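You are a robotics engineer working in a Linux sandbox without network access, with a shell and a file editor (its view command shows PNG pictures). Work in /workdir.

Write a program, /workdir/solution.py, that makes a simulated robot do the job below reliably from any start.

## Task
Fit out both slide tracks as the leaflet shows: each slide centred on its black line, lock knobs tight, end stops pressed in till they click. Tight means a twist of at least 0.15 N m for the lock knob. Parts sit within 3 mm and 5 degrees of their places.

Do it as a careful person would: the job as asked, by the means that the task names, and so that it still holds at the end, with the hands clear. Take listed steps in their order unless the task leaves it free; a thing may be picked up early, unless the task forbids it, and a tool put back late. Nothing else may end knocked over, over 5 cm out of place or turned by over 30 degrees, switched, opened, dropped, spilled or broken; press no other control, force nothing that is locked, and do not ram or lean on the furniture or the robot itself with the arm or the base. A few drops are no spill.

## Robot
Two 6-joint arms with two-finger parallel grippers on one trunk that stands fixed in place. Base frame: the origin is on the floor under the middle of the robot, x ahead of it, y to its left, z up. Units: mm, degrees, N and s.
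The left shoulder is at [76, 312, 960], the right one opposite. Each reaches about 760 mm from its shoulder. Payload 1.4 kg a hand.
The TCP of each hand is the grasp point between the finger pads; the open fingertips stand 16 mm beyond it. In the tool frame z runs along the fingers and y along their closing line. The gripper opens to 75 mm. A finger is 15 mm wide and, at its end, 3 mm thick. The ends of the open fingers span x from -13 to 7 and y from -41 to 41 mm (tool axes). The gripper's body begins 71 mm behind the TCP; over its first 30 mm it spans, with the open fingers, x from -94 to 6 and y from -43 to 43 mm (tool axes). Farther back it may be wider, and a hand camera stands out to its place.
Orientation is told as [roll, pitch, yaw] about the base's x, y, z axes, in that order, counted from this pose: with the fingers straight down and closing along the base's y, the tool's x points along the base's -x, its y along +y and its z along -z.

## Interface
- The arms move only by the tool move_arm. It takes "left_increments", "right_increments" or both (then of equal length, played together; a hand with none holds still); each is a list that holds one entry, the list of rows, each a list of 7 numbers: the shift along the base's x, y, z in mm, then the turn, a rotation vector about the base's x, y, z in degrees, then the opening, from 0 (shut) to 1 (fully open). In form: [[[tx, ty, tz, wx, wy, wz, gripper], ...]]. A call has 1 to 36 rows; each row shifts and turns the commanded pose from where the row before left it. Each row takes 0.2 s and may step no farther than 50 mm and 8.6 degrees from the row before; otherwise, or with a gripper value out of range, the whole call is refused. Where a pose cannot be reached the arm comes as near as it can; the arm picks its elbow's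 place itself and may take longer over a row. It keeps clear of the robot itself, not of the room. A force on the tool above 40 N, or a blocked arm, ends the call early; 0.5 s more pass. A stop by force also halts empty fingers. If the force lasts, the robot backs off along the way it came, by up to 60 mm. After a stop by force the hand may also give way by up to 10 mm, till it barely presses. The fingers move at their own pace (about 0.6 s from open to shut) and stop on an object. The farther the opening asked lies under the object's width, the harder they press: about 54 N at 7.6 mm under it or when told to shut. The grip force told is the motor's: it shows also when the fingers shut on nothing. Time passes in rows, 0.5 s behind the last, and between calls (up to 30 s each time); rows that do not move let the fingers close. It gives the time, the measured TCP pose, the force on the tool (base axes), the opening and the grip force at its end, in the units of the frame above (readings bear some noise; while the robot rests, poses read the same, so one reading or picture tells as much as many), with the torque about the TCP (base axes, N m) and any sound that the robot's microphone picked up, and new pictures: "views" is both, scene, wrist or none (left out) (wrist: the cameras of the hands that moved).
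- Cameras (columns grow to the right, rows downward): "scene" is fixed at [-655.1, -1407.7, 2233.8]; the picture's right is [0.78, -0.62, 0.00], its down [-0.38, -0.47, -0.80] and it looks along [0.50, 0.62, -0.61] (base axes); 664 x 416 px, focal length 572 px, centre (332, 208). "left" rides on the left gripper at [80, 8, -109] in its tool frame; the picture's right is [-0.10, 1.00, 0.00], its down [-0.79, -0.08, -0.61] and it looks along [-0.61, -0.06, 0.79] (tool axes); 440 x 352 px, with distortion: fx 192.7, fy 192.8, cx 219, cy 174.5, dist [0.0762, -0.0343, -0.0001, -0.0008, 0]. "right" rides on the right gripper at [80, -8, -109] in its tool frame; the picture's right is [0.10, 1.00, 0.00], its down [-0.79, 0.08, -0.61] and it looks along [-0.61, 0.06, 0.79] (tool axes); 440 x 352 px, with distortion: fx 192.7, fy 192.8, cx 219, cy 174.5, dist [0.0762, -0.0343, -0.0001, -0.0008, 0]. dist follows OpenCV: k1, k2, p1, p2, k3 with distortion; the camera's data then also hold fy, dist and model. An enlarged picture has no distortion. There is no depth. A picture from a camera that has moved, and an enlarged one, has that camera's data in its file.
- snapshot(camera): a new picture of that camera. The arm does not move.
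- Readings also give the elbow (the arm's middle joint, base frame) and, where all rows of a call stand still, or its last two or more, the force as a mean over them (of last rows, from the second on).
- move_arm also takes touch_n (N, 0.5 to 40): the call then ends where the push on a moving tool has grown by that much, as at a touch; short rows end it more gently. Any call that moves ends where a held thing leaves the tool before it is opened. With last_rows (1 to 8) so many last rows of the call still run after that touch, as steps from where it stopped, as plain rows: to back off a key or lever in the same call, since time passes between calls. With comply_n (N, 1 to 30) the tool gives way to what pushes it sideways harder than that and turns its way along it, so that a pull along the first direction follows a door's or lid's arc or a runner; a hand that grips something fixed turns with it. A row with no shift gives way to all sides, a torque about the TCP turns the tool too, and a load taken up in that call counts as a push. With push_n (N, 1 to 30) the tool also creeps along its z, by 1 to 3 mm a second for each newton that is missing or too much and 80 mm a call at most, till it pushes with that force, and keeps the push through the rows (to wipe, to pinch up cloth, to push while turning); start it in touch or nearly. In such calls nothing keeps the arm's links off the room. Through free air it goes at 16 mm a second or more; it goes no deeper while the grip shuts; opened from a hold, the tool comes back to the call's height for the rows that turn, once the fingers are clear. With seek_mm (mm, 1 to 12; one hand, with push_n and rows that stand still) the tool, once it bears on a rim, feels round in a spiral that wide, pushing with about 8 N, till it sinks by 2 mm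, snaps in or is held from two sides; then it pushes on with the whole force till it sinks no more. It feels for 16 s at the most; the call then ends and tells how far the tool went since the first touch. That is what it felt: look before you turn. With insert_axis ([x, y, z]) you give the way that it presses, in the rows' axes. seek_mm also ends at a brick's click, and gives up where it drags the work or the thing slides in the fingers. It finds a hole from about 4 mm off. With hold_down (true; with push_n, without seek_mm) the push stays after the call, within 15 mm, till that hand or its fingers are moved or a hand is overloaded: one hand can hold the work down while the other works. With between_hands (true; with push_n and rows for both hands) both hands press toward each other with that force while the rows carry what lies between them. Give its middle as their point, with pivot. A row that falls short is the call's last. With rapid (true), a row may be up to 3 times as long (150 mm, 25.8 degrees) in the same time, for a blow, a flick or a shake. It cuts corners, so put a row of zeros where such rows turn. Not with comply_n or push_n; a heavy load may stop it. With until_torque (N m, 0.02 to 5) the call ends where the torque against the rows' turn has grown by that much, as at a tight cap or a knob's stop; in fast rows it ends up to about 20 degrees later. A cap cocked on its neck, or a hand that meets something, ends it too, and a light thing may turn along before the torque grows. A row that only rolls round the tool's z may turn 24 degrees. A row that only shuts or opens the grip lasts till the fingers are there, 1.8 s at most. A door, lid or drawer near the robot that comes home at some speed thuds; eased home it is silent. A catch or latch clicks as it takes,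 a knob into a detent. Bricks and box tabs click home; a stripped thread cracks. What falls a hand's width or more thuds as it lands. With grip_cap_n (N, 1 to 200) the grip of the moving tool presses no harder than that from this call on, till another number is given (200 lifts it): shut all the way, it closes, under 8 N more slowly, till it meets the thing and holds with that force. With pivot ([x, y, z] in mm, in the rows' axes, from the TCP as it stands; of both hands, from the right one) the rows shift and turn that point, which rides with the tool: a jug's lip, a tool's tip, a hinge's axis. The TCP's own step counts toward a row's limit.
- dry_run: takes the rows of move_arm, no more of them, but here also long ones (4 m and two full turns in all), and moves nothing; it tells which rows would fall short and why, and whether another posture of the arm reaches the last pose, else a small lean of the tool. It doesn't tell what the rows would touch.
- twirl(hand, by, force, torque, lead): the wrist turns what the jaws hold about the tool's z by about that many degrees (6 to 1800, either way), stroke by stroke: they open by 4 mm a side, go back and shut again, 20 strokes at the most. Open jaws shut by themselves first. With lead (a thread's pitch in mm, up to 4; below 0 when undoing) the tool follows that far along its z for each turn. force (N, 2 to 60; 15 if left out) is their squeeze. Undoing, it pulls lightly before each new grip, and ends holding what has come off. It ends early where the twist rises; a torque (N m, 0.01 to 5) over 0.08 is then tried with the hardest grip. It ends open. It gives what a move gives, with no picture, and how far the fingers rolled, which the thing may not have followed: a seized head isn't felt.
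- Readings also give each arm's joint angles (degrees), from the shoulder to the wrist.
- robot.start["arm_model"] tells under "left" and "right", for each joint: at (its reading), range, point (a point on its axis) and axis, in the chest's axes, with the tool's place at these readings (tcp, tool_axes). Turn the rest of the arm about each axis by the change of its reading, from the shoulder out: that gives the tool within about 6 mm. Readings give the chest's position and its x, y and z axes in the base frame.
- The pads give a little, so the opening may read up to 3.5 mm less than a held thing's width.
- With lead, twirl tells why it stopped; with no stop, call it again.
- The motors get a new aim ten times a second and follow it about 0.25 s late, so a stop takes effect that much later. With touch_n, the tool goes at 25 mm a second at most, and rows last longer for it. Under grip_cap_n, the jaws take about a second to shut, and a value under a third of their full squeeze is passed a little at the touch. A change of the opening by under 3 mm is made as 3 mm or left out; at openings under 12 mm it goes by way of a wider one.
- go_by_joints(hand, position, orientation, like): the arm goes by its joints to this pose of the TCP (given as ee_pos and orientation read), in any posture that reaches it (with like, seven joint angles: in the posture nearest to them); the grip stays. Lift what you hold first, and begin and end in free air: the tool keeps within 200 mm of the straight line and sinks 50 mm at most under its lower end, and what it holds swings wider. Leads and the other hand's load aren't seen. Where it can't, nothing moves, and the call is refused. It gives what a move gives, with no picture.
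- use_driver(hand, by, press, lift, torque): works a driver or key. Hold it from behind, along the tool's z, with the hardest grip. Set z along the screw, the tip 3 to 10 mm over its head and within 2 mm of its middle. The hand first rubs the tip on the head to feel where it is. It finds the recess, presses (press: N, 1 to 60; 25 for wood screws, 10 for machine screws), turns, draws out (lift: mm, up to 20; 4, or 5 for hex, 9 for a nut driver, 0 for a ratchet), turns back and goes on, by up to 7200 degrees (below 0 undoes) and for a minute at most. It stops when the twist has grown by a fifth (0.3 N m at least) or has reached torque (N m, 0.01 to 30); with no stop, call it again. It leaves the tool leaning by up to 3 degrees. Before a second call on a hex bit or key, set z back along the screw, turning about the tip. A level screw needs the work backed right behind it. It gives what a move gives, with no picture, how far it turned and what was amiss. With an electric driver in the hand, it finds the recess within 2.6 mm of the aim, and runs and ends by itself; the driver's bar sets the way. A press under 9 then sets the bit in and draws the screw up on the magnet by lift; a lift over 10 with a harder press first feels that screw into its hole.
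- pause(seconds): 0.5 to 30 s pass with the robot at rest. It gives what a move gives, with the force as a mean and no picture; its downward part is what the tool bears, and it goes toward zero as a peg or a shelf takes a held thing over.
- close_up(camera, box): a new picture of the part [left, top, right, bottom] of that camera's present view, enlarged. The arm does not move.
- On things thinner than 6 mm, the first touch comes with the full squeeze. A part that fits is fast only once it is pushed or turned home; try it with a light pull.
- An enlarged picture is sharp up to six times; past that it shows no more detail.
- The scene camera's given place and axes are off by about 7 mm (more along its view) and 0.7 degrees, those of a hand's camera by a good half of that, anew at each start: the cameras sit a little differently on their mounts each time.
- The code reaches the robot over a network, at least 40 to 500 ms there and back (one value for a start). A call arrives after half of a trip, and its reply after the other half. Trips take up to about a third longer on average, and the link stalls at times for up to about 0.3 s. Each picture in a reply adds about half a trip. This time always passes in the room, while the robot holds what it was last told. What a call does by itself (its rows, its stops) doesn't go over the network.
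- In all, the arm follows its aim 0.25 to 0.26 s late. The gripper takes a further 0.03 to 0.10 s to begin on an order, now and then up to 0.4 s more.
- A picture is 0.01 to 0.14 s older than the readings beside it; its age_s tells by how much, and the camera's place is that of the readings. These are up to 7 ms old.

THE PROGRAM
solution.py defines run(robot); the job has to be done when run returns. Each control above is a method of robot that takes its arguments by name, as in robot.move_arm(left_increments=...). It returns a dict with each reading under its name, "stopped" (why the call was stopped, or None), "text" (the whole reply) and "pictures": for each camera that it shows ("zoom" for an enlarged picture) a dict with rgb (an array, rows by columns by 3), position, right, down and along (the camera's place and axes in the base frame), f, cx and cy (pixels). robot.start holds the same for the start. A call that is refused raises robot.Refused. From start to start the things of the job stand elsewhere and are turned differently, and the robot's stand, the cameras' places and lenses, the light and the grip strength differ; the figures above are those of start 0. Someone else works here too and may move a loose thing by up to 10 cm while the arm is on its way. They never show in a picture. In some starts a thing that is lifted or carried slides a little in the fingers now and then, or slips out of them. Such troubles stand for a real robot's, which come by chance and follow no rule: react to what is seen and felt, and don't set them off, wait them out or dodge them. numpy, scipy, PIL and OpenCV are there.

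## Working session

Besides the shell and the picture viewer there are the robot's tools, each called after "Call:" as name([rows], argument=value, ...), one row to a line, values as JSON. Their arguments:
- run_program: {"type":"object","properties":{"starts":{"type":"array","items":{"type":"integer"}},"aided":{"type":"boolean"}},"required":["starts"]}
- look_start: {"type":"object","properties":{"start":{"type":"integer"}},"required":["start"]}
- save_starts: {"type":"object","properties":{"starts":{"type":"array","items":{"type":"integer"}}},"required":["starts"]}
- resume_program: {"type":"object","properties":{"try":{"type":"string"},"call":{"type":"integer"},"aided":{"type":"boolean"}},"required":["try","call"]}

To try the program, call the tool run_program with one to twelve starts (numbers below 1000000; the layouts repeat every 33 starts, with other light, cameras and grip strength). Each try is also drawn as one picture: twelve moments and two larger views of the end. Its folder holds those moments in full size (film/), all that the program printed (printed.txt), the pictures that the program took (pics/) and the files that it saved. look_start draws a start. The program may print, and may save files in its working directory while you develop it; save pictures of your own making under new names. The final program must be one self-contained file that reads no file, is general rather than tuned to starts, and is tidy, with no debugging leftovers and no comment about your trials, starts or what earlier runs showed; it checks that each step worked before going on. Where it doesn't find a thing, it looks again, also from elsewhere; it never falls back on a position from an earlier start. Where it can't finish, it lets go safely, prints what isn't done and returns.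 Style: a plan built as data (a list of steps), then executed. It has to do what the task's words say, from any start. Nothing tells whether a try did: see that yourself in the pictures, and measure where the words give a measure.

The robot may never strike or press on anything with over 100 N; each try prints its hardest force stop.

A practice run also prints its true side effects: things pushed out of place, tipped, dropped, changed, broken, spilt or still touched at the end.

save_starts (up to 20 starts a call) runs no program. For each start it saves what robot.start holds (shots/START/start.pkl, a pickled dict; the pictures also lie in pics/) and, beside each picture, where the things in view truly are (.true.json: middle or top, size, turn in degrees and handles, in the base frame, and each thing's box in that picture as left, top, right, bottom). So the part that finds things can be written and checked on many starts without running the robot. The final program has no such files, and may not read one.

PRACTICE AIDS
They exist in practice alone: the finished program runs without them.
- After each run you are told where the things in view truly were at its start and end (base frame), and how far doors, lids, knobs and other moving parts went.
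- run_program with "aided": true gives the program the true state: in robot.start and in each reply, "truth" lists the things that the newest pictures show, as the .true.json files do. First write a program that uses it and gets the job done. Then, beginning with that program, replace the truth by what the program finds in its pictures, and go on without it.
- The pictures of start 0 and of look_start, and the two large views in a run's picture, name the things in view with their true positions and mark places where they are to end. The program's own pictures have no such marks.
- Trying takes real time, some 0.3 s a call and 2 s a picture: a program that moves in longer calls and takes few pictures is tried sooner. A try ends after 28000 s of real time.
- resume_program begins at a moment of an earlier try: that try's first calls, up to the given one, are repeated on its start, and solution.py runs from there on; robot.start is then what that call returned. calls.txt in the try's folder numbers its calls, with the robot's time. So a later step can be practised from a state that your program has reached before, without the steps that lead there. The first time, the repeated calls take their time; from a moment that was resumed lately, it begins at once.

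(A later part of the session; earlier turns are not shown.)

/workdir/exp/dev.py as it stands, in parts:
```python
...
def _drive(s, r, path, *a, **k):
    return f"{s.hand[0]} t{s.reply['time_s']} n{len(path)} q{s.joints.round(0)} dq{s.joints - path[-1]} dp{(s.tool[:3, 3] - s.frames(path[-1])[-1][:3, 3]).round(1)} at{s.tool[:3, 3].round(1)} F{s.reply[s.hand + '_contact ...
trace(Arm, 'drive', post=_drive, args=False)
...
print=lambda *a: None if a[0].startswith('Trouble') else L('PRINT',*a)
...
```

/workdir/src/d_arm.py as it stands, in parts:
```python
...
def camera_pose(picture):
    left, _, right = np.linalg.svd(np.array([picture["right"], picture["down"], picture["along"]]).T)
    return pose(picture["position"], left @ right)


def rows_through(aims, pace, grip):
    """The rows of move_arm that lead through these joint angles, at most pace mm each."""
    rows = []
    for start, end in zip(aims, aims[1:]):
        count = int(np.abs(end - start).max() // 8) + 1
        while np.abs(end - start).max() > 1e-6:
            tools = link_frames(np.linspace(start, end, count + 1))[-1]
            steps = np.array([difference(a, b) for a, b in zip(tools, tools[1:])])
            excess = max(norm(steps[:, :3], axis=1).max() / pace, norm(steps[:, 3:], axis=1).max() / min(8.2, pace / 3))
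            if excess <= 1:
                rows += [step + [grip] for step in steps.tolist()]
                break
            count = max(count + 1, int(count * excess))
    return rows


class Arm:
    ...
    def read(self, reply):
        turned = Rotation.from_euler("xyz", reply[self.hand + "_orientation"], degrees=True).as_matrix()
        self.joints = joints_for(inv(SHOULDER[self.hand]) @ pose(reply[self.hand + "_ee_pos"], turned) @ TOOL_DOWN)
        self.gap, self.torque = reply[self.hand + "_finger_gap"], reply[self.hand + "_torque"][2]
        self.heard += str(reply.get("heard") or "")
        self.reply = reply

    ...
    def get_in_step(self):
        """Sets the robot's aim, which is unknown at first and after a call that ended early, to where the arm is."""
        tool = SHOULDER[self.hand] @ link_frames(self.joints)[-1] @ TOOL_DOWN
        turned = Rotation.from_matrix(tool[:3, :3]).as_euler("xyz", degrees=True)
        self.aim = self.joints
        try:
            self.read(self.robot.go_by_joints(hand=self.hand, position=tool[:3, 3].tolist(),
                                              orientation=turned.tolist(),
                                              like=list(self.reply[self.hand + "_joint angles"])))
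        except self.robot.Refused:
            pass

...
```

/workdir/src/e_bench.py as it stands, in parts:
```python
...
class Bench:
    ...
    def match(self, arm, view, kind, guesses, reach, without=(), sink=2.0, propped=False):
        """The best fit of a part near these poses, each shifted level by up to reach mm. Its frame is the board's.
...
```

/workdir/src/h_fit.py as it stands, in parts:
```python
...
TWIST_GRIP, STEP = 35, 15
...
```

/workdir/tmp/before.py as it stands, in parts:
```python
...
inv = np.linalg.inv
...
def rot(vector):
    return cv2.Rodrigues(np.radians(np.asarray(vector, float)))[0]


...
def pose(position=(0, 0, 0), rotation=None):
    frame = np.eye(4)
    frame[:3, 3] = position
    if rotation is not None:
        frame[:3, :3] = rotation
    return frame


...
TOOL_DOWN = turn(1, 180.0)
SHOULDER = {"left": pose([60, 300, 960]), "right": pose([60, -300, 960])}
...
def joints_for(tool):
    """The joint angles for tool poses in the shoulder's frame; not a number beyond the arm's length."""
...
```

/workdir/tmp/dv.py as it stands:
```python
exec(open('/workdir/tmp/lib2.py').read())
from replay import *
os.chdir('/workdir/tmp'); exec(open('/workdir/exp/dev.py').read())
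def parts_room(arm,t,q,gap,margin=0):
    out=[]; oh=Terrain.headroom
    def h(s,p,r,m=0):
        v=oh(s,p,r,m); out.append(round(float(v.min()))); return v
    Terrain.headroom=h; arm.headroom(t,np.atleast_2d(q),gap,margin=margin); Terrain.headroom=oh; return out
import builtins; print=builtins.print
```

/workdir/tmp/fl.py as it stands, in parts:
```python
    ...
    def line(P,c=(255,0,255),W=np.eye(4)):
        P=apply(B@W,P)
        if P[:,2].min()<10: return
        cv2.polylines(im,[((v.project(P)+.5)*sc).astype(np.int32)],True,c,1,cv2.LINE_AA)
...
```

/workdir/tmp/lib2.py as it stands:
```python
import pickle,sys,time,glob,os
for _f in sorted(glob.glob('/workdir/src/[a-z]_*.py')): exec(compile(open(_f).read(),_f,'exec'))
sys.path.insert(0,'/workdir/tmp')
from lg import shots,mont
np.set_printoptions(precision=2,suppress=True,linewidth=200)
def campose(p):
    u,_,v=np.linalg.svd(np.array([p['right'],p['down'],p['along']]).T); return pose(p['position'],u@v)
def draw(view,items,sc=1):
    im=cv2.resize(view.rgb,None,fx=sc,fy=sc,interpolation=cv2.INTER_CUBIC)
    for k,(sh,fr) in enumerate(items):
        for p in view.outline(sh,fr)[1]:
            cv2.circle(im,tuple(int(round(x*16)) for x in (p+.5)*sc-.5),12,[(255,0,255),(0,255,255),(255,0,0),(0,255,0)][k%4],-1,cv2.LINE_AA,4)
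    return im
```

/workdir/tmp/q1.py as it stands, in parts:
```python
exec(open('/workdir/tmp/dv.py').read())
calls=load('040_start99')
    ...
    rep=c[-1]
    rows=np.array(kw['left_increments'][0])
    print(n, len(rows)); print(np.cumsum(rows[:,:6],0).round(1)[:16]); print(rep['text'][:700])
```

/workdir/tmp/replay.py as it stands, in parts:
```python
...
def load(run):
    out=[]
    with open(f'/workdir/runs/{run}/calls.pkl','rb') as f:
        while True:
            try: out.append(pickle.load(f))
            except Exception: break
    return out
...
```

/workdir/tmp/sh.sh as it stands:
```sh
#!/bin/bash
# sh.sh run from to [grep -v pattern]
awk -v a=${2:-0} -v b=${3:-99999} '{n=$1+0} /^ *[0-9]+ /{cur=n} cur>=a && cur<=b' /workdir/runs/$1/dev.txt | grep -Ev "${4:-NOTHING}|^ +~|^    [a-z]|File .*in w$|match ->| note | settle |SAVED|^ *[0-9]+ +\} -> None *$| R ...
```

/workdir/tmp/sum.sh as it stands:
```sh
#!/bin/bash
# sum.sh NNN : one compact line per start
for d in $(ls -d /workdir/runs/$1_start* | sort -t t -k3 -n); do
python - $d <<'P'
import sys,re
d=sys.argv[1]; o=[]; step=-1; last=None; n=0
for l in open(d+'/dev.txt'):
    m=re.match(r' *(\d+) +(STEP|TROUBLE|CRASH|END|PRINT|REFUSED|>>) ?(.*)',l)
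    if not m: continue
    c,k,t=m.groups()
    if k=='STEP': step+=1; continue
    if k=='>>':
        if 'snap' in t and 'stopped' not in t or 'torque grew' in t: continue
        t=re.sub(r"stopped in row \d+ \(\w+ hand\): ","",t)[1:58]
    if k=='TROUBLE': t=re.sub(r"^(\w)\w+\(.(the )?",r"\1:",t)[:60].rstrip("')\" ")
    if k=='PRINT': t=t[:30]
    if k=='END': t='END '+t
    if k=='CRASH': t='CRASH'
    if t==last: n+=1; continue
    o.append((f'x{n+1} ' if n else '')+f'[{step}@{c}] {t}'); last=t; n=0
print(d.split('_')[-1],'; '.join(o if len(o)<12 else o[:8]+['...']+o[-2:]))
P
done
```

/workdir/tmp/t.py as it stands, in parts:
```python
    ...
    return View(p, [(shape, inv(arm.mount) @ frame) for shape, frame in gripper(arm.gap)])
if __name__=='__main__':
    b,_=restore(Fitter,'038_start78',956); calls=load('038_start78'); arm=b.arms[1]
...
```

```bash
cd /workdir && Q=1 W=190 bash tmp/sh.sh 040_start78 365 432; Q=1 W=190 bash tmp/sh.sh 040_start78 480 492; Q=1 W=190 bash tmp/sh.sh 040_start78 573 600
```

```text
 365 loc right True <snap slide [47.3 70.8 0.2][0 0 -90.3]> last 0.88/260 TRUTH d[-0.7 -0.2 0.7] yaw 90.0 tilt 0
 366 dr r q[39 56 64 35 17 37] dp[-1.7 0.9 -1.3] at[41.8 71.7 44] F[1.3, 0.4, 1.1] gap40.2
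 367 dr r q[38 57 66 32 17 37] dp[0.8 -0.4 -0.1] at[44.3 70.3 31.3] F[-0.2, 0.1, 1.8] gap40.2
 368 dr r q[39 58 62 34 17 37] dp[2.3 1.9 3.3] at[45.8 80.1 34.6] F[-3.3, -3.3, 0.4] gap40.2
 370 loc right True <snap slide [47.8 70.9 -0.1][0 0 -90.2]> last 0.88/220 TRUTH d[-0.2 -0.1 0.4] yaw 90.0 tilt 0
 371 dr r q[39 59 61 35 17 38] dp[2.2 1.9 3.5] at[45.7 84.2 34.8] F[-2.3, -1.6, 0.1] gap40.2
 373 loc right True <snap slide [48.5 70.9 -0.4][0 0 -90]> last 0.88/202 TRUTH d[0.5 -0.1 0.1] yaw 90.0 tilt 0
 374 dr r q[40 60 59 36 17 38] dp[2.2 1.7 4.1] at[45.7 88.1 35.5] F[-4.3, -3.8, -0.9] gap40.2
 376 loc right True <snap slide [47.9 71.1 -0.2][0 0 -90.1]> last 0.45/230 TRUTH d[-0.1 0.1 0.3] yaw 90.0 tilt 0
 377 dr r q[40 60 58 37 18 38] dp[2.9 1.1 5.3] at[46.4 91.5 36.7] F[-3.6, -4.4, -0.3] gap40.2
 379 loc right True <snap slide [47.5 72 -0.2][0 0 -89.9]> last 0.35/177 TRUTH d[0.5 0 0.3] yaw 90.0 tilt 0
 380 dr r q[40 61 56 38 18 39] dp[2.6 3.3 8.2] at[46.1 96.3 39.6] F[1.6, -0.6, 3.0] gap40.2
 382 loc right True <snap slide [47.3 73 0][0 0 -89.9]> last 0.45/244 TRUTH d[0.3 0 -0.5] yaw 90.0 tilt 0
 383 dr r q[40 61 57 37 18 39] dp[3 2.1 6.5] at[46.5 97 37.8] F[-1.5, -1.6, 3.4] gap40.2
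 385 loc right True <snap slide [47.4 73 0][0 0 -89.8]> last 0.48/244 TRUTH d[0.4 0 0.5] yaw 90.0 tilt 0
 386 dr r q[41 62 54 38 18 39] dp[3.3 3.9 7.1] at[46.8 100.7 38.5] F[-0.8, -1.1, 1.6] gap40.2
 388 loc right True <snap slide [47.1 73.1 0.2][0 0 -89.9]> last 0.50/245 TRUTH d[0.1 0.1 0.7] yaw 90.0 tilt 0
 389 dr r q[41 62 55 38 18 39] dp[3 1.9 6.4] at[46.5 100.8 37.8] F[-1.6, -2.7, 3.1] gap40.2
 390 dr r q[39 57 65 32 17 37] dp[3 5.4 2.8] at[46.5 78.5 34.2] F[3.7, 4.2, 0.3] gap40.2
 391 dr r q[39 55 60 39 17 37] dp[0.3 1.1 -2.5] at[46.8 79.6 76.7] F[-0.4, -0.2, -1.2] gap40.2
 393 loc right True <snap slide [47.2 67 0.1][0 0 -89.9]> last 0.88/233 TRUTH d[0.2 0 0.6] yaw 90.0 tilt 0
 393 } -> True 
 393 push <snap slide [47.2 67 0.1][0 0 -89.9]> 48.00 75 () { 
 393 plan_push <snap slide [47.2 67 0.1][0 0 -89.9]> 48.00 75 () -> (right,[0 -4.5 31.4][-110.4 110.4 29.6],40.00,75.00) lean 30
 394 dr r q[38 54 64 37 17 36] dp[-1.6 -0.8 -5.3] at[41.9 66.2 62.1] F[2.1, 3.1, -0.4] gap40.2
 396 loc right True <snap slide [47.3 67 0][0 0 -89.9]> last 0.89/242 TRUTH d[0.3 0 0.5] yaw 90.0 tilt 0
 397 dr r q[38 55 66 34 17 36] dp[-1.5 -0.4 -0.3] at[42 66.6 45.1] F[-0.3, 0.0, 0.6] gap40.2
 398 dr r q[38 56 67 31 17 36] dp[-0.7 0.3 0.6] at[42.8 67.3 31.9] F[-0.7, 0.3, 1.5] gap40.2
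 399 dr r q[39 58 63 34 17 37] dp[1.9 0.8 4.2] at[45.4 79 35.6] F[-4.0, -4.7, 0.8] gap40.2
 401 loc right True <snap slide [47.5 67 -0.1][0 0 -89.9]> last 0.88/224 TRUTH d[0.5 0 0.4] yaw 90.0 tilt 0
 402 dr r q[40 60 59 36 18 38] dp[3.2 3 5] at[46.7 89.2 36.4] F[-5.9, -6.2, 0.0] gap40.2
 404 loc right True <snap slide [47.4 69.7 -0.1][0 0 -89.9]> last 0.37/243 TRUTH d[0.4 0.7 0.4] yaw 90.0 tilt 0
 405 dr r q[40 61 57 37 18 39] dp[4 3.6 6.4] at[47.5 94.6 37.7] F[-2.4, -2.7, 0.8] gap40.2
 407 loc right True <snap slide [47.3 70.2 0][0 0 -89.9]> last 0.46/244 TRUTH d[0.3 0.2 0.5] yaw 90.0 tilt 0
 408 dr r q[40 62 55 38 18 39] dp[3.6 1 6.3] at[47.1 96.3 37.6] F[-0.1, -1.8, 0.3] gap40.2
 410 loc right True <snap slide [47 70.7 0.2][0 0 -89.7]> last 0.48/249 TRUTH d[0 0.7 0.7] yaw 90.0 tilt 0
 411 dr r q[40 62 54 39 18 39] dp[3.8 -2.5 5.8] at[47.3 96.6 37.1] F[-4.2, -6.0, 2.1] gap40.0
 413 loc right True <snap slide [47 70.7 0.2][0 0 -89.8]> last 0.49/246 TRUTH d[0 0.7 0.7] yaw 90.0 tilt 0
 414 dr r q[41 64 51 41 19 39] dp[4.3 -6.4 6.1] at[47.8 97 37.5] F[-4.3, -6.4, 1.5] gap40.0
 416 loc right True <snap slide [47 70.7 0.1][0 0 -89.8]> last 0.46/249 TRUTH d[0 0.7 0.6] yaw 90.0 tilt 0
 417 dr r q[41 64 51 42 19 39] dp[3.7 -10 6.1] at[47.2 97.6 37.4] F[-2.1, -4.0, 3.2] gap40.0
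 419 loc right True <snap slide [47.1 70.7 0.1][0 0 -90.1]> last 0.50/246 TRUTH d[0.1 0.7 0.6] yaw 90.0 tilt 0
 420 dr r q[41 65 47 45 20 39] dp[4.5 -13.2 7.2] at[48 98.7 38.5] F[0.3, -3.1, 3.0] gap40.0
 421 dr r q[41 62 55 38 19 39] dp[8.3 -1.9 6.3] at[47.8 96.9 37.6] F[7.4, 4.1, 0.2] gap40.2
 422 dr r q[41 65 47 45 20 39] dp[4.3 -13.8 6.7] at[47.8 98.1 38.1] F[-4.9, -8.3, 2.4] gap40.0
 423 dr r q[41 61 58 35 19 39] dp[11.6 -1.9 4.7] at[48.1 96.2 36.1] F[6.4, 2.8, 1.4] gap40.2
 424 dr r q[41 65 48 44 19 39] dp[5.1 -14.1 6.3] at[48.6 97.8 37.6] F[-5.7, -7.6, 2.0] gap40.0
 425 dr r q[41 61 58 35 19 39] dp[15.6 -1.8 3] at[49.1 96 34.4] F[6.3, 3.6, -0.2] gap40.2
 426 dr r q[41 65 48 44 20 40] dp[5.5 -13.7 6] at[49 98.2 37.3] F[-4.0, -7.5, 1.2] gap40.0
 427 dr r q[38 57 64 32 17 36] dp[4 3.8 3.1] at[47.5 74.5 34.4] F[4.5, 4.4, 0.2] gap40.2
 428 dr r q[38 55 60 40 17 36] dp[1.4 -0.8 -3.2] at[48.9 73.7 76.3] F[-0.1, -1.1, -1.3] gap40.2
 430 loc right True <snap slide [47.3 64.7 0.1][0 0 -89.8]> last 0.91/233 TRUTH d[-0.7 0.7 0.6] yaw 90.0 tilt 0
 430 } -> False 
 430 TROUBLE Trouble('the snap slide is caught on its way') 
 430 recover False { 
 431 grip 40.00 200 -> True gap 40.2 force 0.1 at[49.1 73.6 76.2]
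 432 dr r q[38 53 52 48 17 36] dp[2.1 0.5 -2.4] at[51.2 74.1 118.8] F[0.7, -0.1, -0.7] gap40.2
 432 push <snap slide [47.3 64.7 0.1][0 0 -89.8]> 48.00 75 () { 
 432 plan_push <snap slide [47.3 64.7 0.1][0 0 -89.8]> 48.00 75 () -> (right,[0 -4.5 31.4][-110.4 110.4 29.6],40.00,75.00) lean 30
 480 loc right True <snap slide [47.8 57.2 0][0 0 -90.4]> last 0.89/233 TRUTH d[-0.2 0.2 0.5] yaw 89.0 tilt 0
 480 } -> True 
 480 push <snap slide [47.8 57.2 0][0 0 -90.4]> 48.00 75 () { 
 480 plan_push <snap slide [47.8 57.2 0][0 0 -90.4]> 48.00 75 () -> (right,[0 -4.5 31.4][-110.4 110.4 29.6],40.00,75.00) lean 30
 481 dr r q[37 53 67 36 16 36] dp[-1.5 -1.8 -6.6] at[42 55.4 60.8] F[4.2, 2.6, -0.3] gap40.2
 483 loc right True <snap slide [47.7 57.1 0.1][0 0 -90.5]> last 0.91/261 TRUTH d[-0.3 0.1 0.6] yaw 89.0 tilt 0
 484 dr r q[37 54 68 33 16 36] dp[0.5 1.6 -0.9] at[44 58.7 44.5] F[0.4, 0.2, 0.5] gap40.2
 485 dr r q[37 55 70 30 16 36] dp[0.2 0.6 0.8] at[43.7 57.7 32.2] F[1.3, 1.5, 1.5] gap40.2
 486 dr r q[39 58 62 34 17 37] dp[3.7 2.4 6.5] at[47.2 80.6 37.8] F[-3.2, -4.0, -0.5] gap40.2
 488 loc right True <snap slide [47.5 60.1 -0.1][0 0 -89.8]> last 0.41/263 TRUTH d[0.5 0.1 0.4] yaw 90.0 tilt 0
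 489 dr r q[38 55 69 29 16 36] dp[4.1 5.4 3] at[47.6 65.5 34.4] F[3.1, 4.4, 0.9] gap40.2
 490 dr r q[37 52 64 37 16 36] dp[1.8 1.4 -1.5] at[49.4 66.9 77.8] F[1.5, 1.5, -1.0] gap40.2
 492 loc right True <snap slide [47.4 55.7 0.1][0 0 -90.3]> last 0.90/233 TRUTH d[-0.6 0.7 0.6] yaw 90.0 tilt 0
 492 } -> True 
 492 push <snap slide [47.4 55.7 0.1][0 0 -90.3]> 48.00 75 () { 
 492 plan_push <snap slide [47.4 55.7 0.1][0 0 -90.3]> 48.00 75 () -> (right,[0 -4.5 31.4][-110.4 110.4 29.6],40.00,75.00) lean 30
 573 dr r q[37 50 58 46 16 35] dp[1.8 1.7 0.2] at[49.1 59.2 123.5] F[-0.8, -0.6, -2.7] gap40.2
 573 push <snap slide [47.5 48.3 -0.1][0 0 -90.2]> 48.00 75 () { 
 573 plan_push <snap slide [47.5 48.3 -0.1][0 0 -90.2]> 48.00 75 () -> (right,[0 -4.5 31.4][-110.4 110.4 29.6],40.00,75.00) lean 30
 574 dr r q[36 50 70 34 16 35] dp[-0.5 -1.7 -0.3] at[43 46.6 67.1] F[0.2, 0.9, 0.7] gap40.2
 576 loc right True <snap slide [47.3 48.2 0.1][0 0 -90.2]> last 0.89/260 TRUTH d[-0.7 0.2 0.6] yaw 90.0 tilt 0
 577 dr r q[37 52 71 31 16 35] dp[-0.4 2 1.3] at[43.1 50.2 46.7] F[0.3, 0.6, 1.1] gap40.2
 578 dr r q[36 54 72 28 16 35] dp[0.7 -0.7 0.2] at[44.2 47.5 31.5] F[0.1, 0.1, 1.7] gap40.2
 579 dr r q[39 58 63 34 17 37] dp[2.6 1 4.1] at[46.1 79.2 35.5] F[-2.8, -3.7, 0.9] gap40.2
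 581 loc right True <snap slide [47.8 63.2 -0.3][0 0 -89.9]> last 0.89/225 TRUTH d[0.8 0.2 0.2] yaw 90.0 tilt 0
 582 dr r q[40 61 58 36 18 38] dp[5.1 2.1 5.7] at[48.6 90.9 37.1] F[-4.2, -4.5, 0.4] gap40.2
 584 loc right True <snap slide [47.1 64.3 0.1][0 0 -89.8]> last 0.52/263 TRUTH d[0.1 0.3 0.6] yaw 90.0 tilt 0
 585 dr r q[41 62 54 39 18 39] dp[3.8 2.3 8] at[47.3 100.8 39.4] F[-4.0, -4.7, 2.0] gap40.2
 587 loc right True <snap slide [46.5 64.4 0.3][0 0 -90]> last 0.20/164 TRUTH d[-0.5 0.4 0.8] yaw 90.0 tilt 0
 588 dr r q[42 65 49 42 18 40] dp[3.6 2.2 8.3] at[47.1 111.4 39.6] F[-2.2, -3.0, 0.7] gap40.2
 590 loc right True <snap slide [46.6 64.3 0.3][0 0 -89.4]> last 0.40/228 TRUTH d[-0.4 0.3 0.8] yaw 90.0 tilt 0
 591 dr r q[42 68 42 45 18 41] dp[3.3 1.9 8.3] at[46.8 121.7 39.6] F[-3.8, -4.1, 0.2] gap40.2
 593 loc right True <snap slide [46.4 64.4 0.5][0 0 -89.7]> last 0.30/223 TRUTH d[-0.6 0.4 1] yaw 90.0 tilt 0
 594 dr r q[43 72 34 49 19 42] dp[2.5 3.8 5.3] at[46 134.2 36.7] F[-4.1, -4.5, -0.1] gap40.2
 596 loc right False <snap slide [48 130.3 0][0 0 -90]> last 0.45/247 TRUTH d[1 66.3 0.5] yaw 90.0 tilt 0
 597 dr r q[43 72 37 48 19 41] dp[2.3 -1 -2.3] at[45.8 129.3 29.1] F[-3.2, -3.2, -0.3] gap40.2
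 598 dr r q[43 73 22 60 19 41] dp[2.2 2.9 6.2] at[48 132.2 80.3] F[-3.3, -2.1, 0.0] gap40.2
 600 loc right False <snap slide [48 130.3 0][0 0 -90]> last 0.45/242 TRUTH d[1 66.3 0.5] yaw 90.0 tilt 0
```

```bash
cd /workdir && python tmp/replay.py 040_start78 3 0.6 396 400 401 404 488 587 && python -c "
import cv2; print(cv2.imread('/workdir/tmp/p.png').shape)"
```

```text
(421, 792, 3)
```

View /workdir/tmp/p.png

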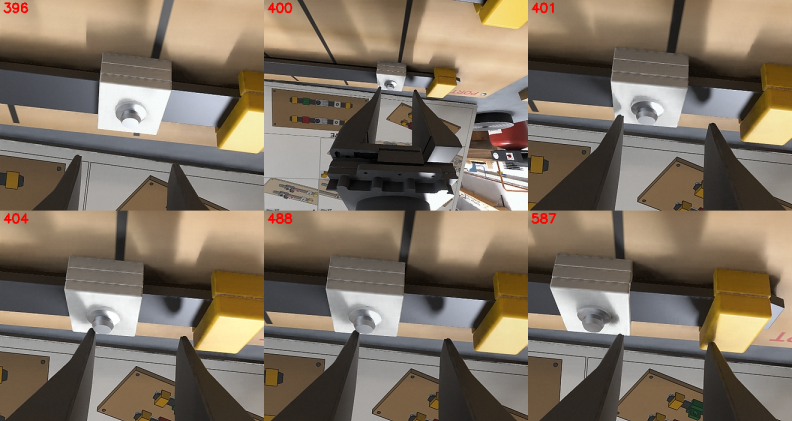

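```bash
cd /workdir && grep -E "^ *(39[4-9]|40[0-9]|41[0-9]|486|489) +drive" runs/040_start78/dev.txt | sed -E 's/ +/ /g' | cut -c1-200; cat > tmp/q2.py <<'EOF'
import re,glob,numpy as np
rows=[]
for d in sorted(glob.glob('/workdir/runs/03[58]_start*')+glob.glob('/workdir/runs/040_start*')):
    L=open(d+'/dev.txt').read().split('\n'); inp=False; zs=[]; npush=0
    for i,l in enumerate(L):
        if re.match(r' *\d+ +push ',l) and l.rstrip().endswith(']'): inp=True; seen_settle=False; npush+=1; cur=[]
        elif inp and ' settle ' in l: seen_settle=True
        elif inp and re.match(r' *\d+ +\} ->',l): inp=False; zs+=cur[:-2]
        elif inp and seen_settle and 'drive ->' in l:
            m=re.search(r'dp\[([^\]]*)\]',l); cur.append([float(x) for x in m.group(1).split()])
    zs=np.array(zs)
    print(d.split('/')[-1],npush,len(zs),'z mean %.1f sd %.1f  >3: %d  <-3: %d   x sd %.1f'%(zs[:,2].mean(),zs[:,2].std(),(zs[:,2]>3).sum(),(zs[:,2]<-3).sum(),zs[:,0].std()))
EOF
python tmp/q2.py
```

```text
 394 drive -> True r t508.7 n1 q[38. 54. 64. 37. 17. 36.] dq[ 0.06 0.39 0.4 -0.38 -0.09 -0.61] dp[-1.6 -0.8 -5.3] at[41.9 66.2 62.1] F[2.1, 3.1, -0.4] gap40.2 T0.03
 397 drive -> True r t511.6 n1 q[38. 55. 66. 34. 17. 36.] dq[ 0.09 -0.18 0.36 -0.04 -0.03 -0.4 ] dp[-1.5 -0.4 -0.3] at[42. 66.6 45.1] F[-0.3, 0.0, 0.6] gap40.2 T0.02
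 398 drive -> True r t513.2 n1 q[38. 56. 67. 31. 17. 36.] dq[ 0.07 -0.27 0.41 -0.31 -0.07 -0.34] dp[-0.7 0.3 0.6] at[42.8 67.3 31.9] F[-0.7, 0.3, 1.5] gap40.2 T0.03
 399 drive -> True r t514.9 n1 q[39. 58. 63. 34. 17. 37.] dq[ 0.01 -0.28 -0.3 0.06 0.17 -0.53] dp[1.9 0.8 4.2] at[45.4 79. 35.6] F[-4.0, -4.7, 0.8] gap40.2 T0.0
 402 drive -> True r t517.7 n1 q[40. 60. 59. 36. 18. 38.] dq[ 0.16 0.06 -1.06 0.24 0.46 -0.15] dp[3.2 3. 5. ] at[46.7 89.2 36.4] F[-5.9, -6.2, 0.0] gap40.2 T0.04
 405 drive -> True r t520.7 n1 q[40. 61. 57. 37. 18. 39.] dq[ 0.09 0.1 -1.42 0.41 0.3 -0.1 ] dp[4. 3.6 6.4] at[47.5 94.6 37.7] F[-2.4, -2.7, 0.8] gap40.2 T0.01
 408 drive -> True r t523.6 n1 q[40. 62. 55. 38. 18. 39.] dq[-0.03 -0.12 -1.01 0.49 0.47 -0.2 ] dp[3.6 1. 6.3] at[47.1 96.3 37.6] F[-0.1, -1.8, 0.3] gap40.2 T0.03
 411 drive -> True r t526.7 n1 q[40. 62. 54. 39. 18. 39.] dq[-0.31 -0.21 -0.82 0.78 0.44 -0.4 ] dp[ 3.8 -2.5 5.8] at[47.3 96.6 37.1] F[-4.2, -6.0, 2.1] gap40.0 T0.02
 414 drive -> True r t530.0 n1 q[41. 64. 51. 41. 19. 39.] dq[-0.52 0.07 -1.56 1.94 0.75 -0.79] dp[ 4.3 -6.4 6.1] at[47.8 97. 37.5] F[-4.3, -6.4, 1.5] gap40.0 T0.0
 417 drive -> True r t533.6 n1 q[41. 64. 51. 42. 19. 39.] dq[-0.59 -0.56 -0.28 1.49 1.33 -0.78] dp[ 3.7 -10. 6.1] at[47.2 97.6 37.4] F[-2.1, -4.0, 3.2] gap40.0 T0.04
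 486 drive -> True r t642.0 n1 q[39. 58. 62. 34. 17. 37.] dq[-0.07 -0.08 -1.18 0.5 -0.05 -0.23] dp[3.7 2.4 6.5] at[47.2 80.6 37.8] F[-3.2, -4.0, -0.5] gap40.2 T0.01
 489 drive -> True r t644.7 n1 q[38. 55. 69. 29. 16. 36.] dq[ 0.17 -0.1 -0.09 -1.43 -0.09 -0.28] dp[4.1 5.4 3. ] at[47.6 65.5 34.4] F[3.1, 4.4, 0.9] gap40.2 T0.0
035_start0 14 60 z mean 0.2 sd 2.3  >3: 9  <-3: 1   x sd 1.7
035_start1 11 60 z mean 0.1 sd 1.1  >3: 1  <-3: 0   x sd 1.2
035_start17 10 30 z mean -0.7 sd 0.8  >3: 0  <-3: 0   x sd 1.2
035_start18 10 51 z mean 0.9 sd 1.9  >3: 12  <-3: 0   x sd 1.6
035_start19 8 35 z mean 0.5 sd 1.4  >3: 2  <-3: 0   x sd 2.1
035_start37 21 54 z mean 0.9 sd 1.6  >3: 3  <-3: 0   x sd 1.9
035_start38 10 38 z mean -0.4 sd 0.8  >3: 0  <-3: 0   x sd 1.0
035_start40 8 32 z mean -0.7 sd 0.9  >3: 0  <-3: 0   x sd 1.9
035_start43 8 41 z mean -0.3 sd 0.7  >3: 0  <-3: 0   x sd 1.1
035_start45 11 49 z mean -0.6 sd 1.0  >3: 0  <-3: 0   x sd 0.9
035_start47 9 39 z mean 0.2 sd 2.3  >3: 8  <-3: 0   x sd 1.7
035_start9 10 50 z mean -0.5 sd 0.9  >3: 0  <-3: 0   x sd 0.9
038_start52 10 38 z mean 0.9 sd 1.5  >3: 2  <-3: 0   x sd 1.6
038_start66 12 42 z mean -1.0 sd 1.0  >3: 0  <-3: 0   x sd 1.4
038_start67 17 78 z mean 1.8 sd 2.6  >3: 27  <-3: 1   x sd 2.2
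038_start68 11 46 z mean -0.9 sd 1.0  >3: 0  <-3: 0   x sd 1.3
038_start69 8 29 z mean -0.3 sd 1.0  >3: 0  <-3: 0   x sd 1.0
038_start70 8 36 z mean 0.1 sd 0.8  >3: 0  <-3: 0   x sd 1.2
038_start71 9 41 z mean -0.3 sd 1.0  >3: 0  <-3: 0   x sd 0.8
038_start76 33 62 z mean -0.6 sd 1.1  >3: 0  <-3: 0   x sd 0.9
038_start78 14 50 z mean -0.3 sd 1.5  >3: 1  <-3: 1   x sd 2.0
038_start79 12 45 z mean 0.1 sd 1.3  >3: 0  <-3: 0   x sd 1.0
038_start80 6 22 z mean -0.8 sd 0.5  >3: 0  <-3: 0   x sd 0.6
038_start81 8 34 z mean -0.7 sd 0.8  >3: 0  <-3: 0   x sd 0.9
040_start100 11 43 z mean -0.1 sd 1.8  >3: 3  <-3: 0   x sd 1.2
040_start115 9 38 z mean -0.4 sd 0.9  >3: 0  <-3: 0   x sd 1.1
040_start71 8 37 z mean -0.0 sd 1.1  >3: 0  <-3: 0   x sd 1.3
040_start76 12 49 z mean -0.2 sd 1.4  >3: 4  <-3: 0   x sd 1.5
040_start78 31 163 z mean 3.4 sd 3.5  >3: 96  <-3: 0   x sd 2.9
040_start79 13 48 z mean 0.2 sd 1.0  >3: 0  <-3: 0   x sd 1.0
040_start84 10 53 z mean -0.3 sd 1.6  >3: 3  <-3: 0   x sd 2.3
040_start99 29 172 z mean -0.8 sd 1.6  >3: 7  <-3: 0   x sd 2.8
```

```bash
cd /workdir && cat > tmp/q3.py <<'EOF'
exec(open('/workdir/tmp/dv.py').read())
import sys
def lagdata(run):
    calls=load(run); out={'left':[],'right':[]}; cmd={}; last={}
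    def tool(rep,h):
        return pose(rep[h+'_ee_pos'],Rotation.from_euler('xyz',rep[h+'_orientation'],degrees=True).as_matrix())@TOOL_DOWN
    for n,name,kw,rep in calls:
        if name=='go_by_joints':
            h=kw['hand']; cmd[h]=pose(kw['position'],Rotation.from_euler('xyz',kw['orientation'],degrees=True).as_matrix())@TOOL_DOWN
            last[h]=joints_for(inv(SHOULDER[h])@tool(rep,h))
        if name=='move_arm':
            for h in out:
                if h+'_increments' in kw and h in cmd:
                    rows=np.array(kw[h+'_increments'][0]); c=cmd[h]; path=[]
                    for r in rows:
                        c=pose(c[:3,3]+r[:3],rot(r[3:6])@c[:3,:3]); path.append(c)
                    cmd[h]=c; q=joints_for(inv(SHOULDER[h])@tool(rep,h)); aims=joints_for(inv(SHOULDER[h])@np.array(path))
                    if not rep['stopped'] and len(rows)<36: out[h].append((n,q,aims[-1]-q,q-last[h],np.array(rep[h+'_contact_force']),aims))
                    last[h]=q
    return out
if __name__=='__main__':
    import matplotlib; matplotlib.use('Agg'); import matplotlib.pyplot as plt
    fig,ax=plt.subplots(4,3,figsize=(15,12))
    for r,(run,h) in enumerate([('040_start78','right'),('038_start67','right'),('040_start99','right'),('040_start71','right')]):
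        d=lagdata(run)[h]; q=np.array([x[1] for x in d]); lag=np.array([x[2] for x in d]); st=np.array([x[3] for x in d])
        for c,j in enumerate((1,2,3)):
            m=st[:,j]>0.5; ax[r,c].plot(q[m,j],lag[m,j],'r.',ms=4); m=st[:,j]<-0.5; ax[r,c].plot(q[m,j],lag[m,j],'b.',ms=4); ax[r,c].set_ylim(-2.5,2.5); ax[r,c].grid(); ax[r,c].set_title(f'{run} j{j}')
    plt.tight_layout(); plt.savefig('/workdir/tmp/p.png',dpi=70)
EOF
python tmp/q3.py 2>&1 | tail
```

```text
Traceback (most recent call last):
  File "/workdir/tmp/q3.py", line 22, in <module>
    import matplotlib; matplotlib.use('Agg'); import matplotlib.pyplot as plt
    ^^^^^^^^^^^^^^^^^
ModuleNotFoundError: No module named 'matplotlib'
```

```bash
cd /workdir && python - <<'EOF'
s=open('tmp/q3.py').read()
s=s[:s.index("if __name__")]
s+='''
def scatter(series,xr,yr,title,w=400,h=230):
    im=np.full((h,w,3),255,np.uint8)
    px=lambda x,y:(int((x-xr[0])/(xr[1]-xr[0])*w),int(h-(y-yr[0])/(yr[1]-yr[0])*h))
    for y in range(int(yr[0]),int(yr[1])+1): cv2.line(im,px(xr[0],y),px(xr[1],y),(200,200,200) if y else (0,0,0),1)
    for x in np.arange(np.ceil(xr[0]/20)*20,xr[1],20): cv2.line(im,px(x,yr[0]),px(x,yr[1]),(220,220,220),1); cv2.putText(im,str(int(x)),px(x,yr[0]+.05),0,.35,(0,0,0))
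    for xs,ys,c in series:
        for x,y in zip(xs,ys): cv2.circle(im,px(x,y),2,c,-1)
    cv2.putText(im,title,(4,14),0,.45,(0,0,0)); return im
if __name__=='__main__':
    rows=[]
    for run,h in [('040_start78','right'),('038_start67','right'),('040_start99','right'),('040_start71','right')]:
        d=lagdata(run)[h]; q=np.array([x[1] for x in d]); lag=np.array([x[2] for x in d]); st=np.array([x[3] for x in d]); ims=[]
        for j,xr in ((1,(-10,90)),(2,(10,130)),(3,(-20,90))):
            a,b=st[:,j]>0.5,st[:,j]<-0.5
            ims.append(scatter([(q[a,j],lag[a,j],(0,0,255)),(q[b,j],lag[b,j],(255,0,0))],xr,(-2.5,2.5),f'{run} j{j}'))
        rows.append(np.hstack(ims))
    cv2.imwrite('/workdir/tmp/p.png',np.vstack(rows))
'''
open('tmp/q3.py','w').write(s)
EOF
python tmp/q3.py 2>&1 | tail
```

```text
(no output)
```

View /workdir/tmp/p.png

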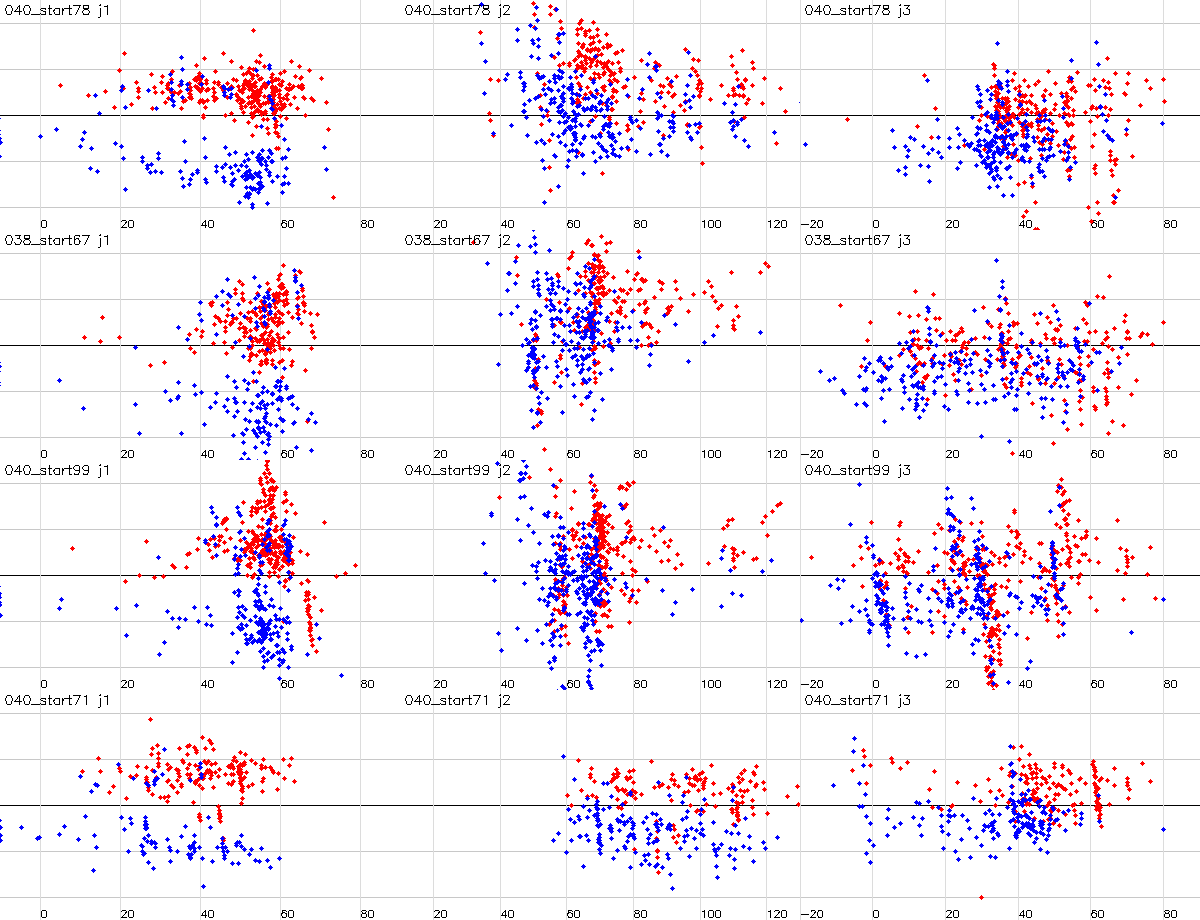

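```bash
cd /workdir && cat > tmp/q4.py <<'EOF'
import re,glob,numpy as np,sys
P=[]
dirs=sum((sorted(glob.glob(f'/workdir/runs/{r}_start*')) for r in sys.argv[1:]),[])
for d in dirs:
    L=open(d+'/dev.txt').read().split('\n'); cur=None; seq=[]
    def flush():
        if seq: print(d.split('/')[-1][:13].ljust(13),' '.join(f"{s['arm']}{'+' if s['n']>0 else 'u'}{'T' if s['t'] else ''}({s['ys'][0]:.1f}>{s['ys'][-1]:.1f})" for s in seq if s['ys']))
        f=[s for s in seq if s['n']>0 and len(s['ys'])>1]
        for a,b in zip(f,f[1:]):
            if a['arm']==b['arm']: P.append((a['ys'][-1]-a['ys'][0],b['ys'][-1]-b['ys'][0],a['t'],b['t']))
        seq.clear()
    for l in L:
        if ' STEP ' in l: flush(); cur=None
        m=re.match(r' *\d+ +twist .* (-?\d) \{',l)
        if m: cur=dict(n=int(m.group(1)),ys=[],t=False,arm='?',ind=len(l)-len(l[5:].lstrip())); seq.append(cur); continue
        if cur is None: continue
        if 'plan_twist' in l: cur['arm']='r' if '(right' in l else 'l'
        if 'tighten' in l: cur['t']=True
        m=re.search(r'locate \w+ <hinge car.*-> True <hinge car \[([^\]]*)\]',l)
        if m: cur['ys'].append(float(m.group(1).split()[1]))
        if re.match(r' *\d+ +\} ->',l) and len(l)-len(l[5:].lstrip())==cur['ind']: cur=None
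    flush()
P=np.array(P,float)
for name,m in (('full->tight',(P[:,2]==0)&(P[:,3]==1)),('tight->tight',(P[:,2]==1)&(P[:,3]==1)),('full->full',(P[:,2]==0)&(P[:,3]==0))):
    a,b=P[m,0],P[m,1]; g=a@b/(a@a); print(name,m.sum(),'gain %.2f rms %.2f -> %.2f'%(g,np.sqrt((b**2).mean()),np.sqrt(((b-g*a)**2).mean())))
EOF
python tmp/q4.py 038 040 | cut -c1-210
```

```text
038_start52   r+(-0.9>-1.8) r+(-1.6>-0.2) r+(-0.1>0.7) r+T(0.8>-1.8) ru(-1.3>-3.4) r+T(0.4>-0.1)
038_start52   r+(2.0>0.6) r+(1.0>-1.2) r+(-0.7>-2.9) r+(-2.8>-5.0) r+T(-0.5>-3.9) ru(-3.9>-2.6) r+T(-2.6>-0.8)
038_start66   r+(1.7>3.1) r+(3.6>4.6) r+(4.6>4.7) r+(5.4>5.5) r+(0.9>0.9) r+(0.9>2.0) r+T(0.9>0.4)
038_start66   l+(0.4>-2.2) r+(-0.7>-2.9) r+(0.8>-0.8) r+(-0.4>-0.3) r+T(0.2>-1.9) ru(-1.1>-0.2) r+T(0.5>0.5)
038_start67   r+T(0.5>-1.3) r+(-1.8>-4.8) r+(-5.5>-9.3) r+(0.7>-2.8) r+(1.1>-6.0) r+T(0.8>-3.6) ru(-4.1>-4.9) r+T(0.6>-1.3)
038_start67   r+(2.6>-0.5) r+(-0.4>-3.1) r+(-3.1>-9.4) r+T(1.1>-2.6) ru(-2.2>-3.1) r+T(1.3>-1.3)
038_start68   l+(1.7>1.8) l+(2.6>0.1) l+(0.9>-2.6) l+(0.7>-0.9) l+T(0.2>0.1)
038_start68   l+(0.3>2.2) l+(2.4>4.7) l+(5.0>5.7) l+T(0.2>-3.7) lu(-2.9>-3.6) l+T(-0.4>-0.2)
038_start69   r+(1.7>2.7) r+(2.4>1.4) r+(1.3>2.2) r+(-0.2>0.3) r+T(-0.2>-1.4)
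038_start69   r+(-0.3>1.7) r+(1.4>2.2) r+(1.8>3.1) r+T(-1.0>-0.7)
038_start70   r+(0.6>1.6) r+(1.0>1.2) r+(1.5>2.6) r+(0.4>2.9) r+T(-0.6>-0.5)
038_start70   r+(-0.4>-0.5) r+(-0.6>0.3) r+(0.2>0.5) r+T(0.2>-0.7) ru(-0.6>-2.0) r+T(-1.4>-1.6)
038_start71   r+(-1.8>-2.4) r+(-2.5>-4.2) r+(-3.0>-4.3) r+T(0.7>0.4) r+T(0.2>0.2) r+T(15.4>16.0) ru(16.2>16.6) r+T(-0.3>-1.4) ru(-0.7>-1.5) r+T(-1.0>10.6) r+T(0.9>-1.4) ru(-0.7>-0.5) r+T(-0.4>-0.8)
038_start71   r+(2.4>2.7) r+(2.4>1.0) r+(0.9>0.3) r+T(0.6>0.4) ru(0.2>0.9) r+T(0.9>1.4)
038_start76   l+(1.7>0.9) l+(2.5>-0.5) l+(1.2>-1.5) l+(-0.1>-2.1) l+T(1.2>2.0) lu(1.9>2.9) l+T(1.2>2.6) lu(3.2>3.7) l+T(1.7>2.4) lu(3.8>3.3) l+T(1.4>2.1) lu(2.9>3.1) l+T(1.0>1.0)
038_start76   l+(0.4>0.5) l+(0.4>1.6) l+(1.7>1.6) l+T(1.8>0.4) lu(0.1>-1.1) l+T(-0.8>-2.9) lu(-2.8>-3.3) l+T(-3.1>-3.0) lu(-3.0>-2.6) l+T(-2.4>-2.5) lu(-2.8>-3.1) l+T(-0.1>-0.9)
038_start78   r+(-0.4>-0.4) r+(-0.1>-0.9) r+(-0.4>-0.4) r+(-0.4>-0.4) r+(-0.6>-0.6) r+(-0.6>-1.2) r+(-2.0>-4.3) r+T(-0.2>-6.9) ru(-6.0>0.9) r+(1.2>-0.3) r+(0.1>0.1) r+T(-0.0>-0.9)
038_start78   l+(4.8>6.8) r+(-0.2>-3.9) r+(-3.8>-5.3) r+T(0.4>-3.0) ru(-3.6>-3.7) r+T(0.2>-2.5) ru(-2.6>-2.7) r+T(-0.3>0.3)
038_start79   l+(0.0>-0.6) l+(-0.4>-1.3) l+(-0.6>-1.1) l+T(-0.0>-1.9) lu(-1.3>-1.4) l+T(0.1>-0.4)
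038_start79   r+(-9.1>-10.3) r+(0.4>-0.5) l+(-0.5>-0.6) l+T(0.4>3.0) lu(3.2>0.6) l+T(0.6>0.6) lu(0.7>-1.2) r+T(-1.2>-4.7) lu(-4.2>-6.3) l+T(-0.0>-5.4) lu(-5.4>-6.8) l+T(0.6>0.2) ru(0.3>1.9) r+T(2.2>2.9) ru(2.9>
038_start80   l+(1.8>1.4) l+(1.0>0.3) l+(0.6>0.1) l+T(0.7>1.0)
038_start80   l+(0.3>-1.0) l+(-0.8>-0.1) l+(-0.2>0.7) l+T(0.8>2.8) lu(2.7>1.1) l+T(1.3>0.8) lu(0.5>-0.5) l+T(-0.5>-0.6)
038_start81   r+(2.1>0.3) r+(0.7>0.3) r+(0.5>0.3) r+(0.5>-1.1) r+T(0.2>0.0)
038_start81   l+(1.1>-0.1) r+(1.0>1.3) r+(1.1>2.8) r+T(2.8>4.1) ru(4.1>3.8) r+T(3.7>3.4) ru(2.9>2.9) r+T(-0.4>-1.0)
040_start100  r+(1.4>-0.7) r+(-0.8>-1.3) r+(-1.7>-4.2) r+(-3.7>-6.0) r+(0.4>-1.8) r+T(-0.7>-2.5) ru(-2.7>-4.1) r+T(1.0>0.9)
040_start100  r+(-0.8>-3.2) r+(-3.6>-5.3) r+(-0.6>-3.1) r+(0.6>-0.3) r+T(-0.7>-1.3) ru(-0.9>-0.5) r+T(0.1>-0.3)
040_start115  r+(-0.3>-0.3) r+(-0.2>0.8) r+(0.3>0.5) r+(0.5>2.4) r+T(0.4>1.8) ru(1.7>-0.0) r+T(1.1>0.4)
040_start115  r+(1.5>5.0) r+(-0.6>-0.8) r+(-0.8>1.1) r+T(-0.4>-0.6)
040_start71   r+(-0.4>-0.9) r+(-0.7>-1.3) r+(-1.2>-1.0) r+T(-0.7>-0.8)
040_start71   r+(1.1>-1.8) r+(-1.9>-4.4) r+(-4.3>-6.1) r+T(-1.0>-4.2) ru(-4.7>-3.4) r+T(0.3>0.8)
040_start76   l+(1.3>-0.3) l+(1.4>-2.1) l+(-0.4>-5.6) l+(0.6>-2.6) l+T(1.0>0.8)
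040_start76   l+(0.4>2.0) l+(2.2>5.8) l+(-0.0>0.3) l+T(0.4>2.5) lu(2.4>1.8) l+T(0.5>0.6)
040_start78   r+(0.7>-0.2) r+(-0.4>-1.9) r+(-1.5>-2.5) r+T(0.8>-2.0) ru(-2.1>-1.5) r+T(0.8>-2.7) ru(-2.7>-3.8) r+T(0.3>-0.7)
040_start78   l+(1.8>0.7) r+(0.4>-7.5) r+(1.1>-0.1) r+T(-0.2>-0.2)
040_start79   l+(-0.9>-0.5) l+(-0.5>-3.0) l+(-2.5>-5.2) l+(0.2>-0.7) l+T(0.6>-16.9) l+T(0.0>-0.5)
040_start79   l+T(-3.0>-3.3) r+(-2.8>-2.6) l+(-2.5>-2.5) l+T(-0.9>-2.5) lu(-1.8>-3.0) l+T(-0.8>-1.4) lu(-1.2>-1.8) l+T(0.1>-1.9) l+T(0.6>1.6) lu(1.6>-0.1) r+T(0.3>0.1)
040_start84   r+(1.3>-0.2) r+(-0.1>-1.7) r+(-1.4>-2.7) r+(0.7>-0.1) r+T(-0.1>0.0)
040_start84   r+(0.9>-3.6) r+(-3.8>-7.1) r+(-1.3>-1.7) r+T(0.9>0.1)
040_start99   r+(1.1>-2.3) r+(-1.4>-4.2) r+(-3.8>-8.0) r+(0.4>-3.8) r+(-0.5>-3.3) r+(0.3>-1.9) r+T(7.2>5.1) ru(4.8>3.9) r+T(-0.1>-1.1)
040_start99   l+(-0.3>-4.6) r+(-1.7>-6.5) r+(0.6>-5.0) r+(1.2>-3.5) r+T(0.9>-4.9) ru(-4.1>-9.4) r+T(-0.5>-5.6) ru(-5.0>-10.6) r+T(1.6>-3.8) ru(-2.8>-2.1) r+T(0.3>-1.2)
full->tight 41 gain 0.78 rms 3.58 -> 3.17
tight->tight 46 gain 0.10 rms 2.34 -> 2.30
full->full 93 gain 0.75 rms 2.28 -> 1.46
```

```bash
cd /workdir && cat tmp/ed.py; ls exp; cat exp/t1.py; grep -n "SAVED" runs/040_start78/dev.txt | head -8; grep -n "SAVED" runs/038_start67/dev.txt | head -12; bash tmp/sum.sh 038 | grep -A12 start67 | head -20
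```

```text
def sub(f,a,b,cnt=1):
    f='/workdir/src/'+[n for n in __import__('os').listdir('/workdir/src') if n.startswith(f)][0] if len(f)==1 else f
    s=open(f).read(); assert s.count(a)>=1,(f,a); assert cnt==0 or s.count(a)==1,('many',f,a); open(f,'w').write(s.replace(a,b))
def between(f,a,b,new):
    f='/workdir/src/'+[n for n in __import__('os').listdir('/workdir/src') if n.startswith(f)][0] if len(f)==1 else f
    s=open(f).read(); i=s.index(a); j=s.index(b,i) if b else len(s); open(f,'w').write(s[:i]+new+s[j:])
dev.py
e1.py
e2.py
e3.py
e4.py
h.py
k1.py
k2.py
k3.py
k4.py
k5.py
k6.py
p1.py
p2.py
p3.py
p4.py
p5.py
p6.py
r.py
s1.py
s2.py
t1.py
t2.py

def run(robot):
    _REC.attach(robot); b,ex=restore(Fitter,'035_start43',800); _REC.n=858
    try:
        for a in b.arms: a.read(robot.start); a.get_in_step()
        b.busy=b.arms[1]; b.arms[1].opening=0
        knob=[p for p in b.parts if p.kind is LOCK_KNOB and not p.fitted][0]; b.parts.remove(knob)
        b.survey(b.arms[1],PROPPED,np.array([-47,-17,45.]))
        for step in PLAN[10:11]:
            if not carry_out(_REC,b,step): L('FAILED'); break
    except Exception: L('CRASH',traceback.format_exc())
    L('END',f'[real {time.time() - _T0:.0f}]')
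2:   0  SAVED before step [real 0]
293: 163  SAVED before step [real 272]
347: 198  SAVED before step [real 343]
407: 237  SAVED before step [real 423]
1301: 783  SAVED before step [real 1259]
1411: 857  SAVED before step [real 1384]
1493: 913  SAVED before step [real 1496]
1581: 973  SAVED before step [real 1616]
2:   0  SAVED before step [real 0]
176:  95  SAVED before step [real 222]
236: 136  SAVED before step [real 315]
288: 168  SAVED before step [real 389]
484: 284  SAVED before step [real 614]
586: 352  SAVED before step [real 743]
710: 437  SAVED before step [real 906]
849: 519  SAVED before step [real 1078]
942: 582  SAVED before step [real 1177]
1089: 683  SAVED before step [real 1363]
1621:1050  SAVED before step [real 2299]
1952:1276  SAVED before step [real 2963]
start67 [1@134] 'stopped': 'the arm was blocked (hand on something outsid; [3@236] R:snap slide was not where it had been; [6@450] R:hinge car was not where it had been; [8@620] T:green eye slide is caught on its way; [10@1219] 'right hand out of reach, approached as far as the arm ca; [11@1335] 'stopped': 'the arm was blocked (hand on something outsid; [14@1408] Both slide tracks are fitted o; [14@1408] END [real 3240]
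start68 [14@1077] Both slide tracks are fitted o; [14@1077] END [real 2278]
start69 [8@448] R:green eye slide was not where it had been; [14@966] Both slide tracks are fitted o; [14@966] END [real 2083]
start70 [4@253] R:snap slide does not stand in line with its track; [14@1068] Both slide tracks are fitted o; [14@1068] END [real 2288]
start71 [9@710] 'stopped': 'the held thing left the tool; the commanded p; x3 [9@727] T:fingers did not shut on the lock knob; [9@824] 'stopped': 'the held thing left the tool; the commanded p; x3 [14@1181] Both slide tracks are fitted o; [14@1181] END [real 3130]
start76 [10@1299] 'stopped': 'the held thing left the tool; the commanded p; [11@1435] T:end stop has slid in the fingers; [14@1527] Both slide tracks are fitted o; [14@1527] END [real 3308]
start78 [6@409] 'stopped': 'the held thing left the tool; the commanded p; [6@410] T:right arm was stopped on its way: stopped in row 5 (right; [6@412] R:hinge car was not where it had been; [8@540] R:green eye slide was not where it had been; [9@660] R:lock knob was not where it had been; x7 [10@1039] T:lock knob's pin does not find the boss; [14@1454] Both slide tracks are fitted o; [14@1454] END [real 2929]
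start79 [10@1034] 'stopped': 'the held thing left the tool; the commanded p; x2 [14@1296] Both slide tracks are fitted o; [14@1296] END [real 3096]
start80 [14@973] Both slide tracks are fitted o; [14@973] END [real 2637]
start81 [14@1043] Both slide tracks are fitted o; [14@1043] END [real 2307]
```

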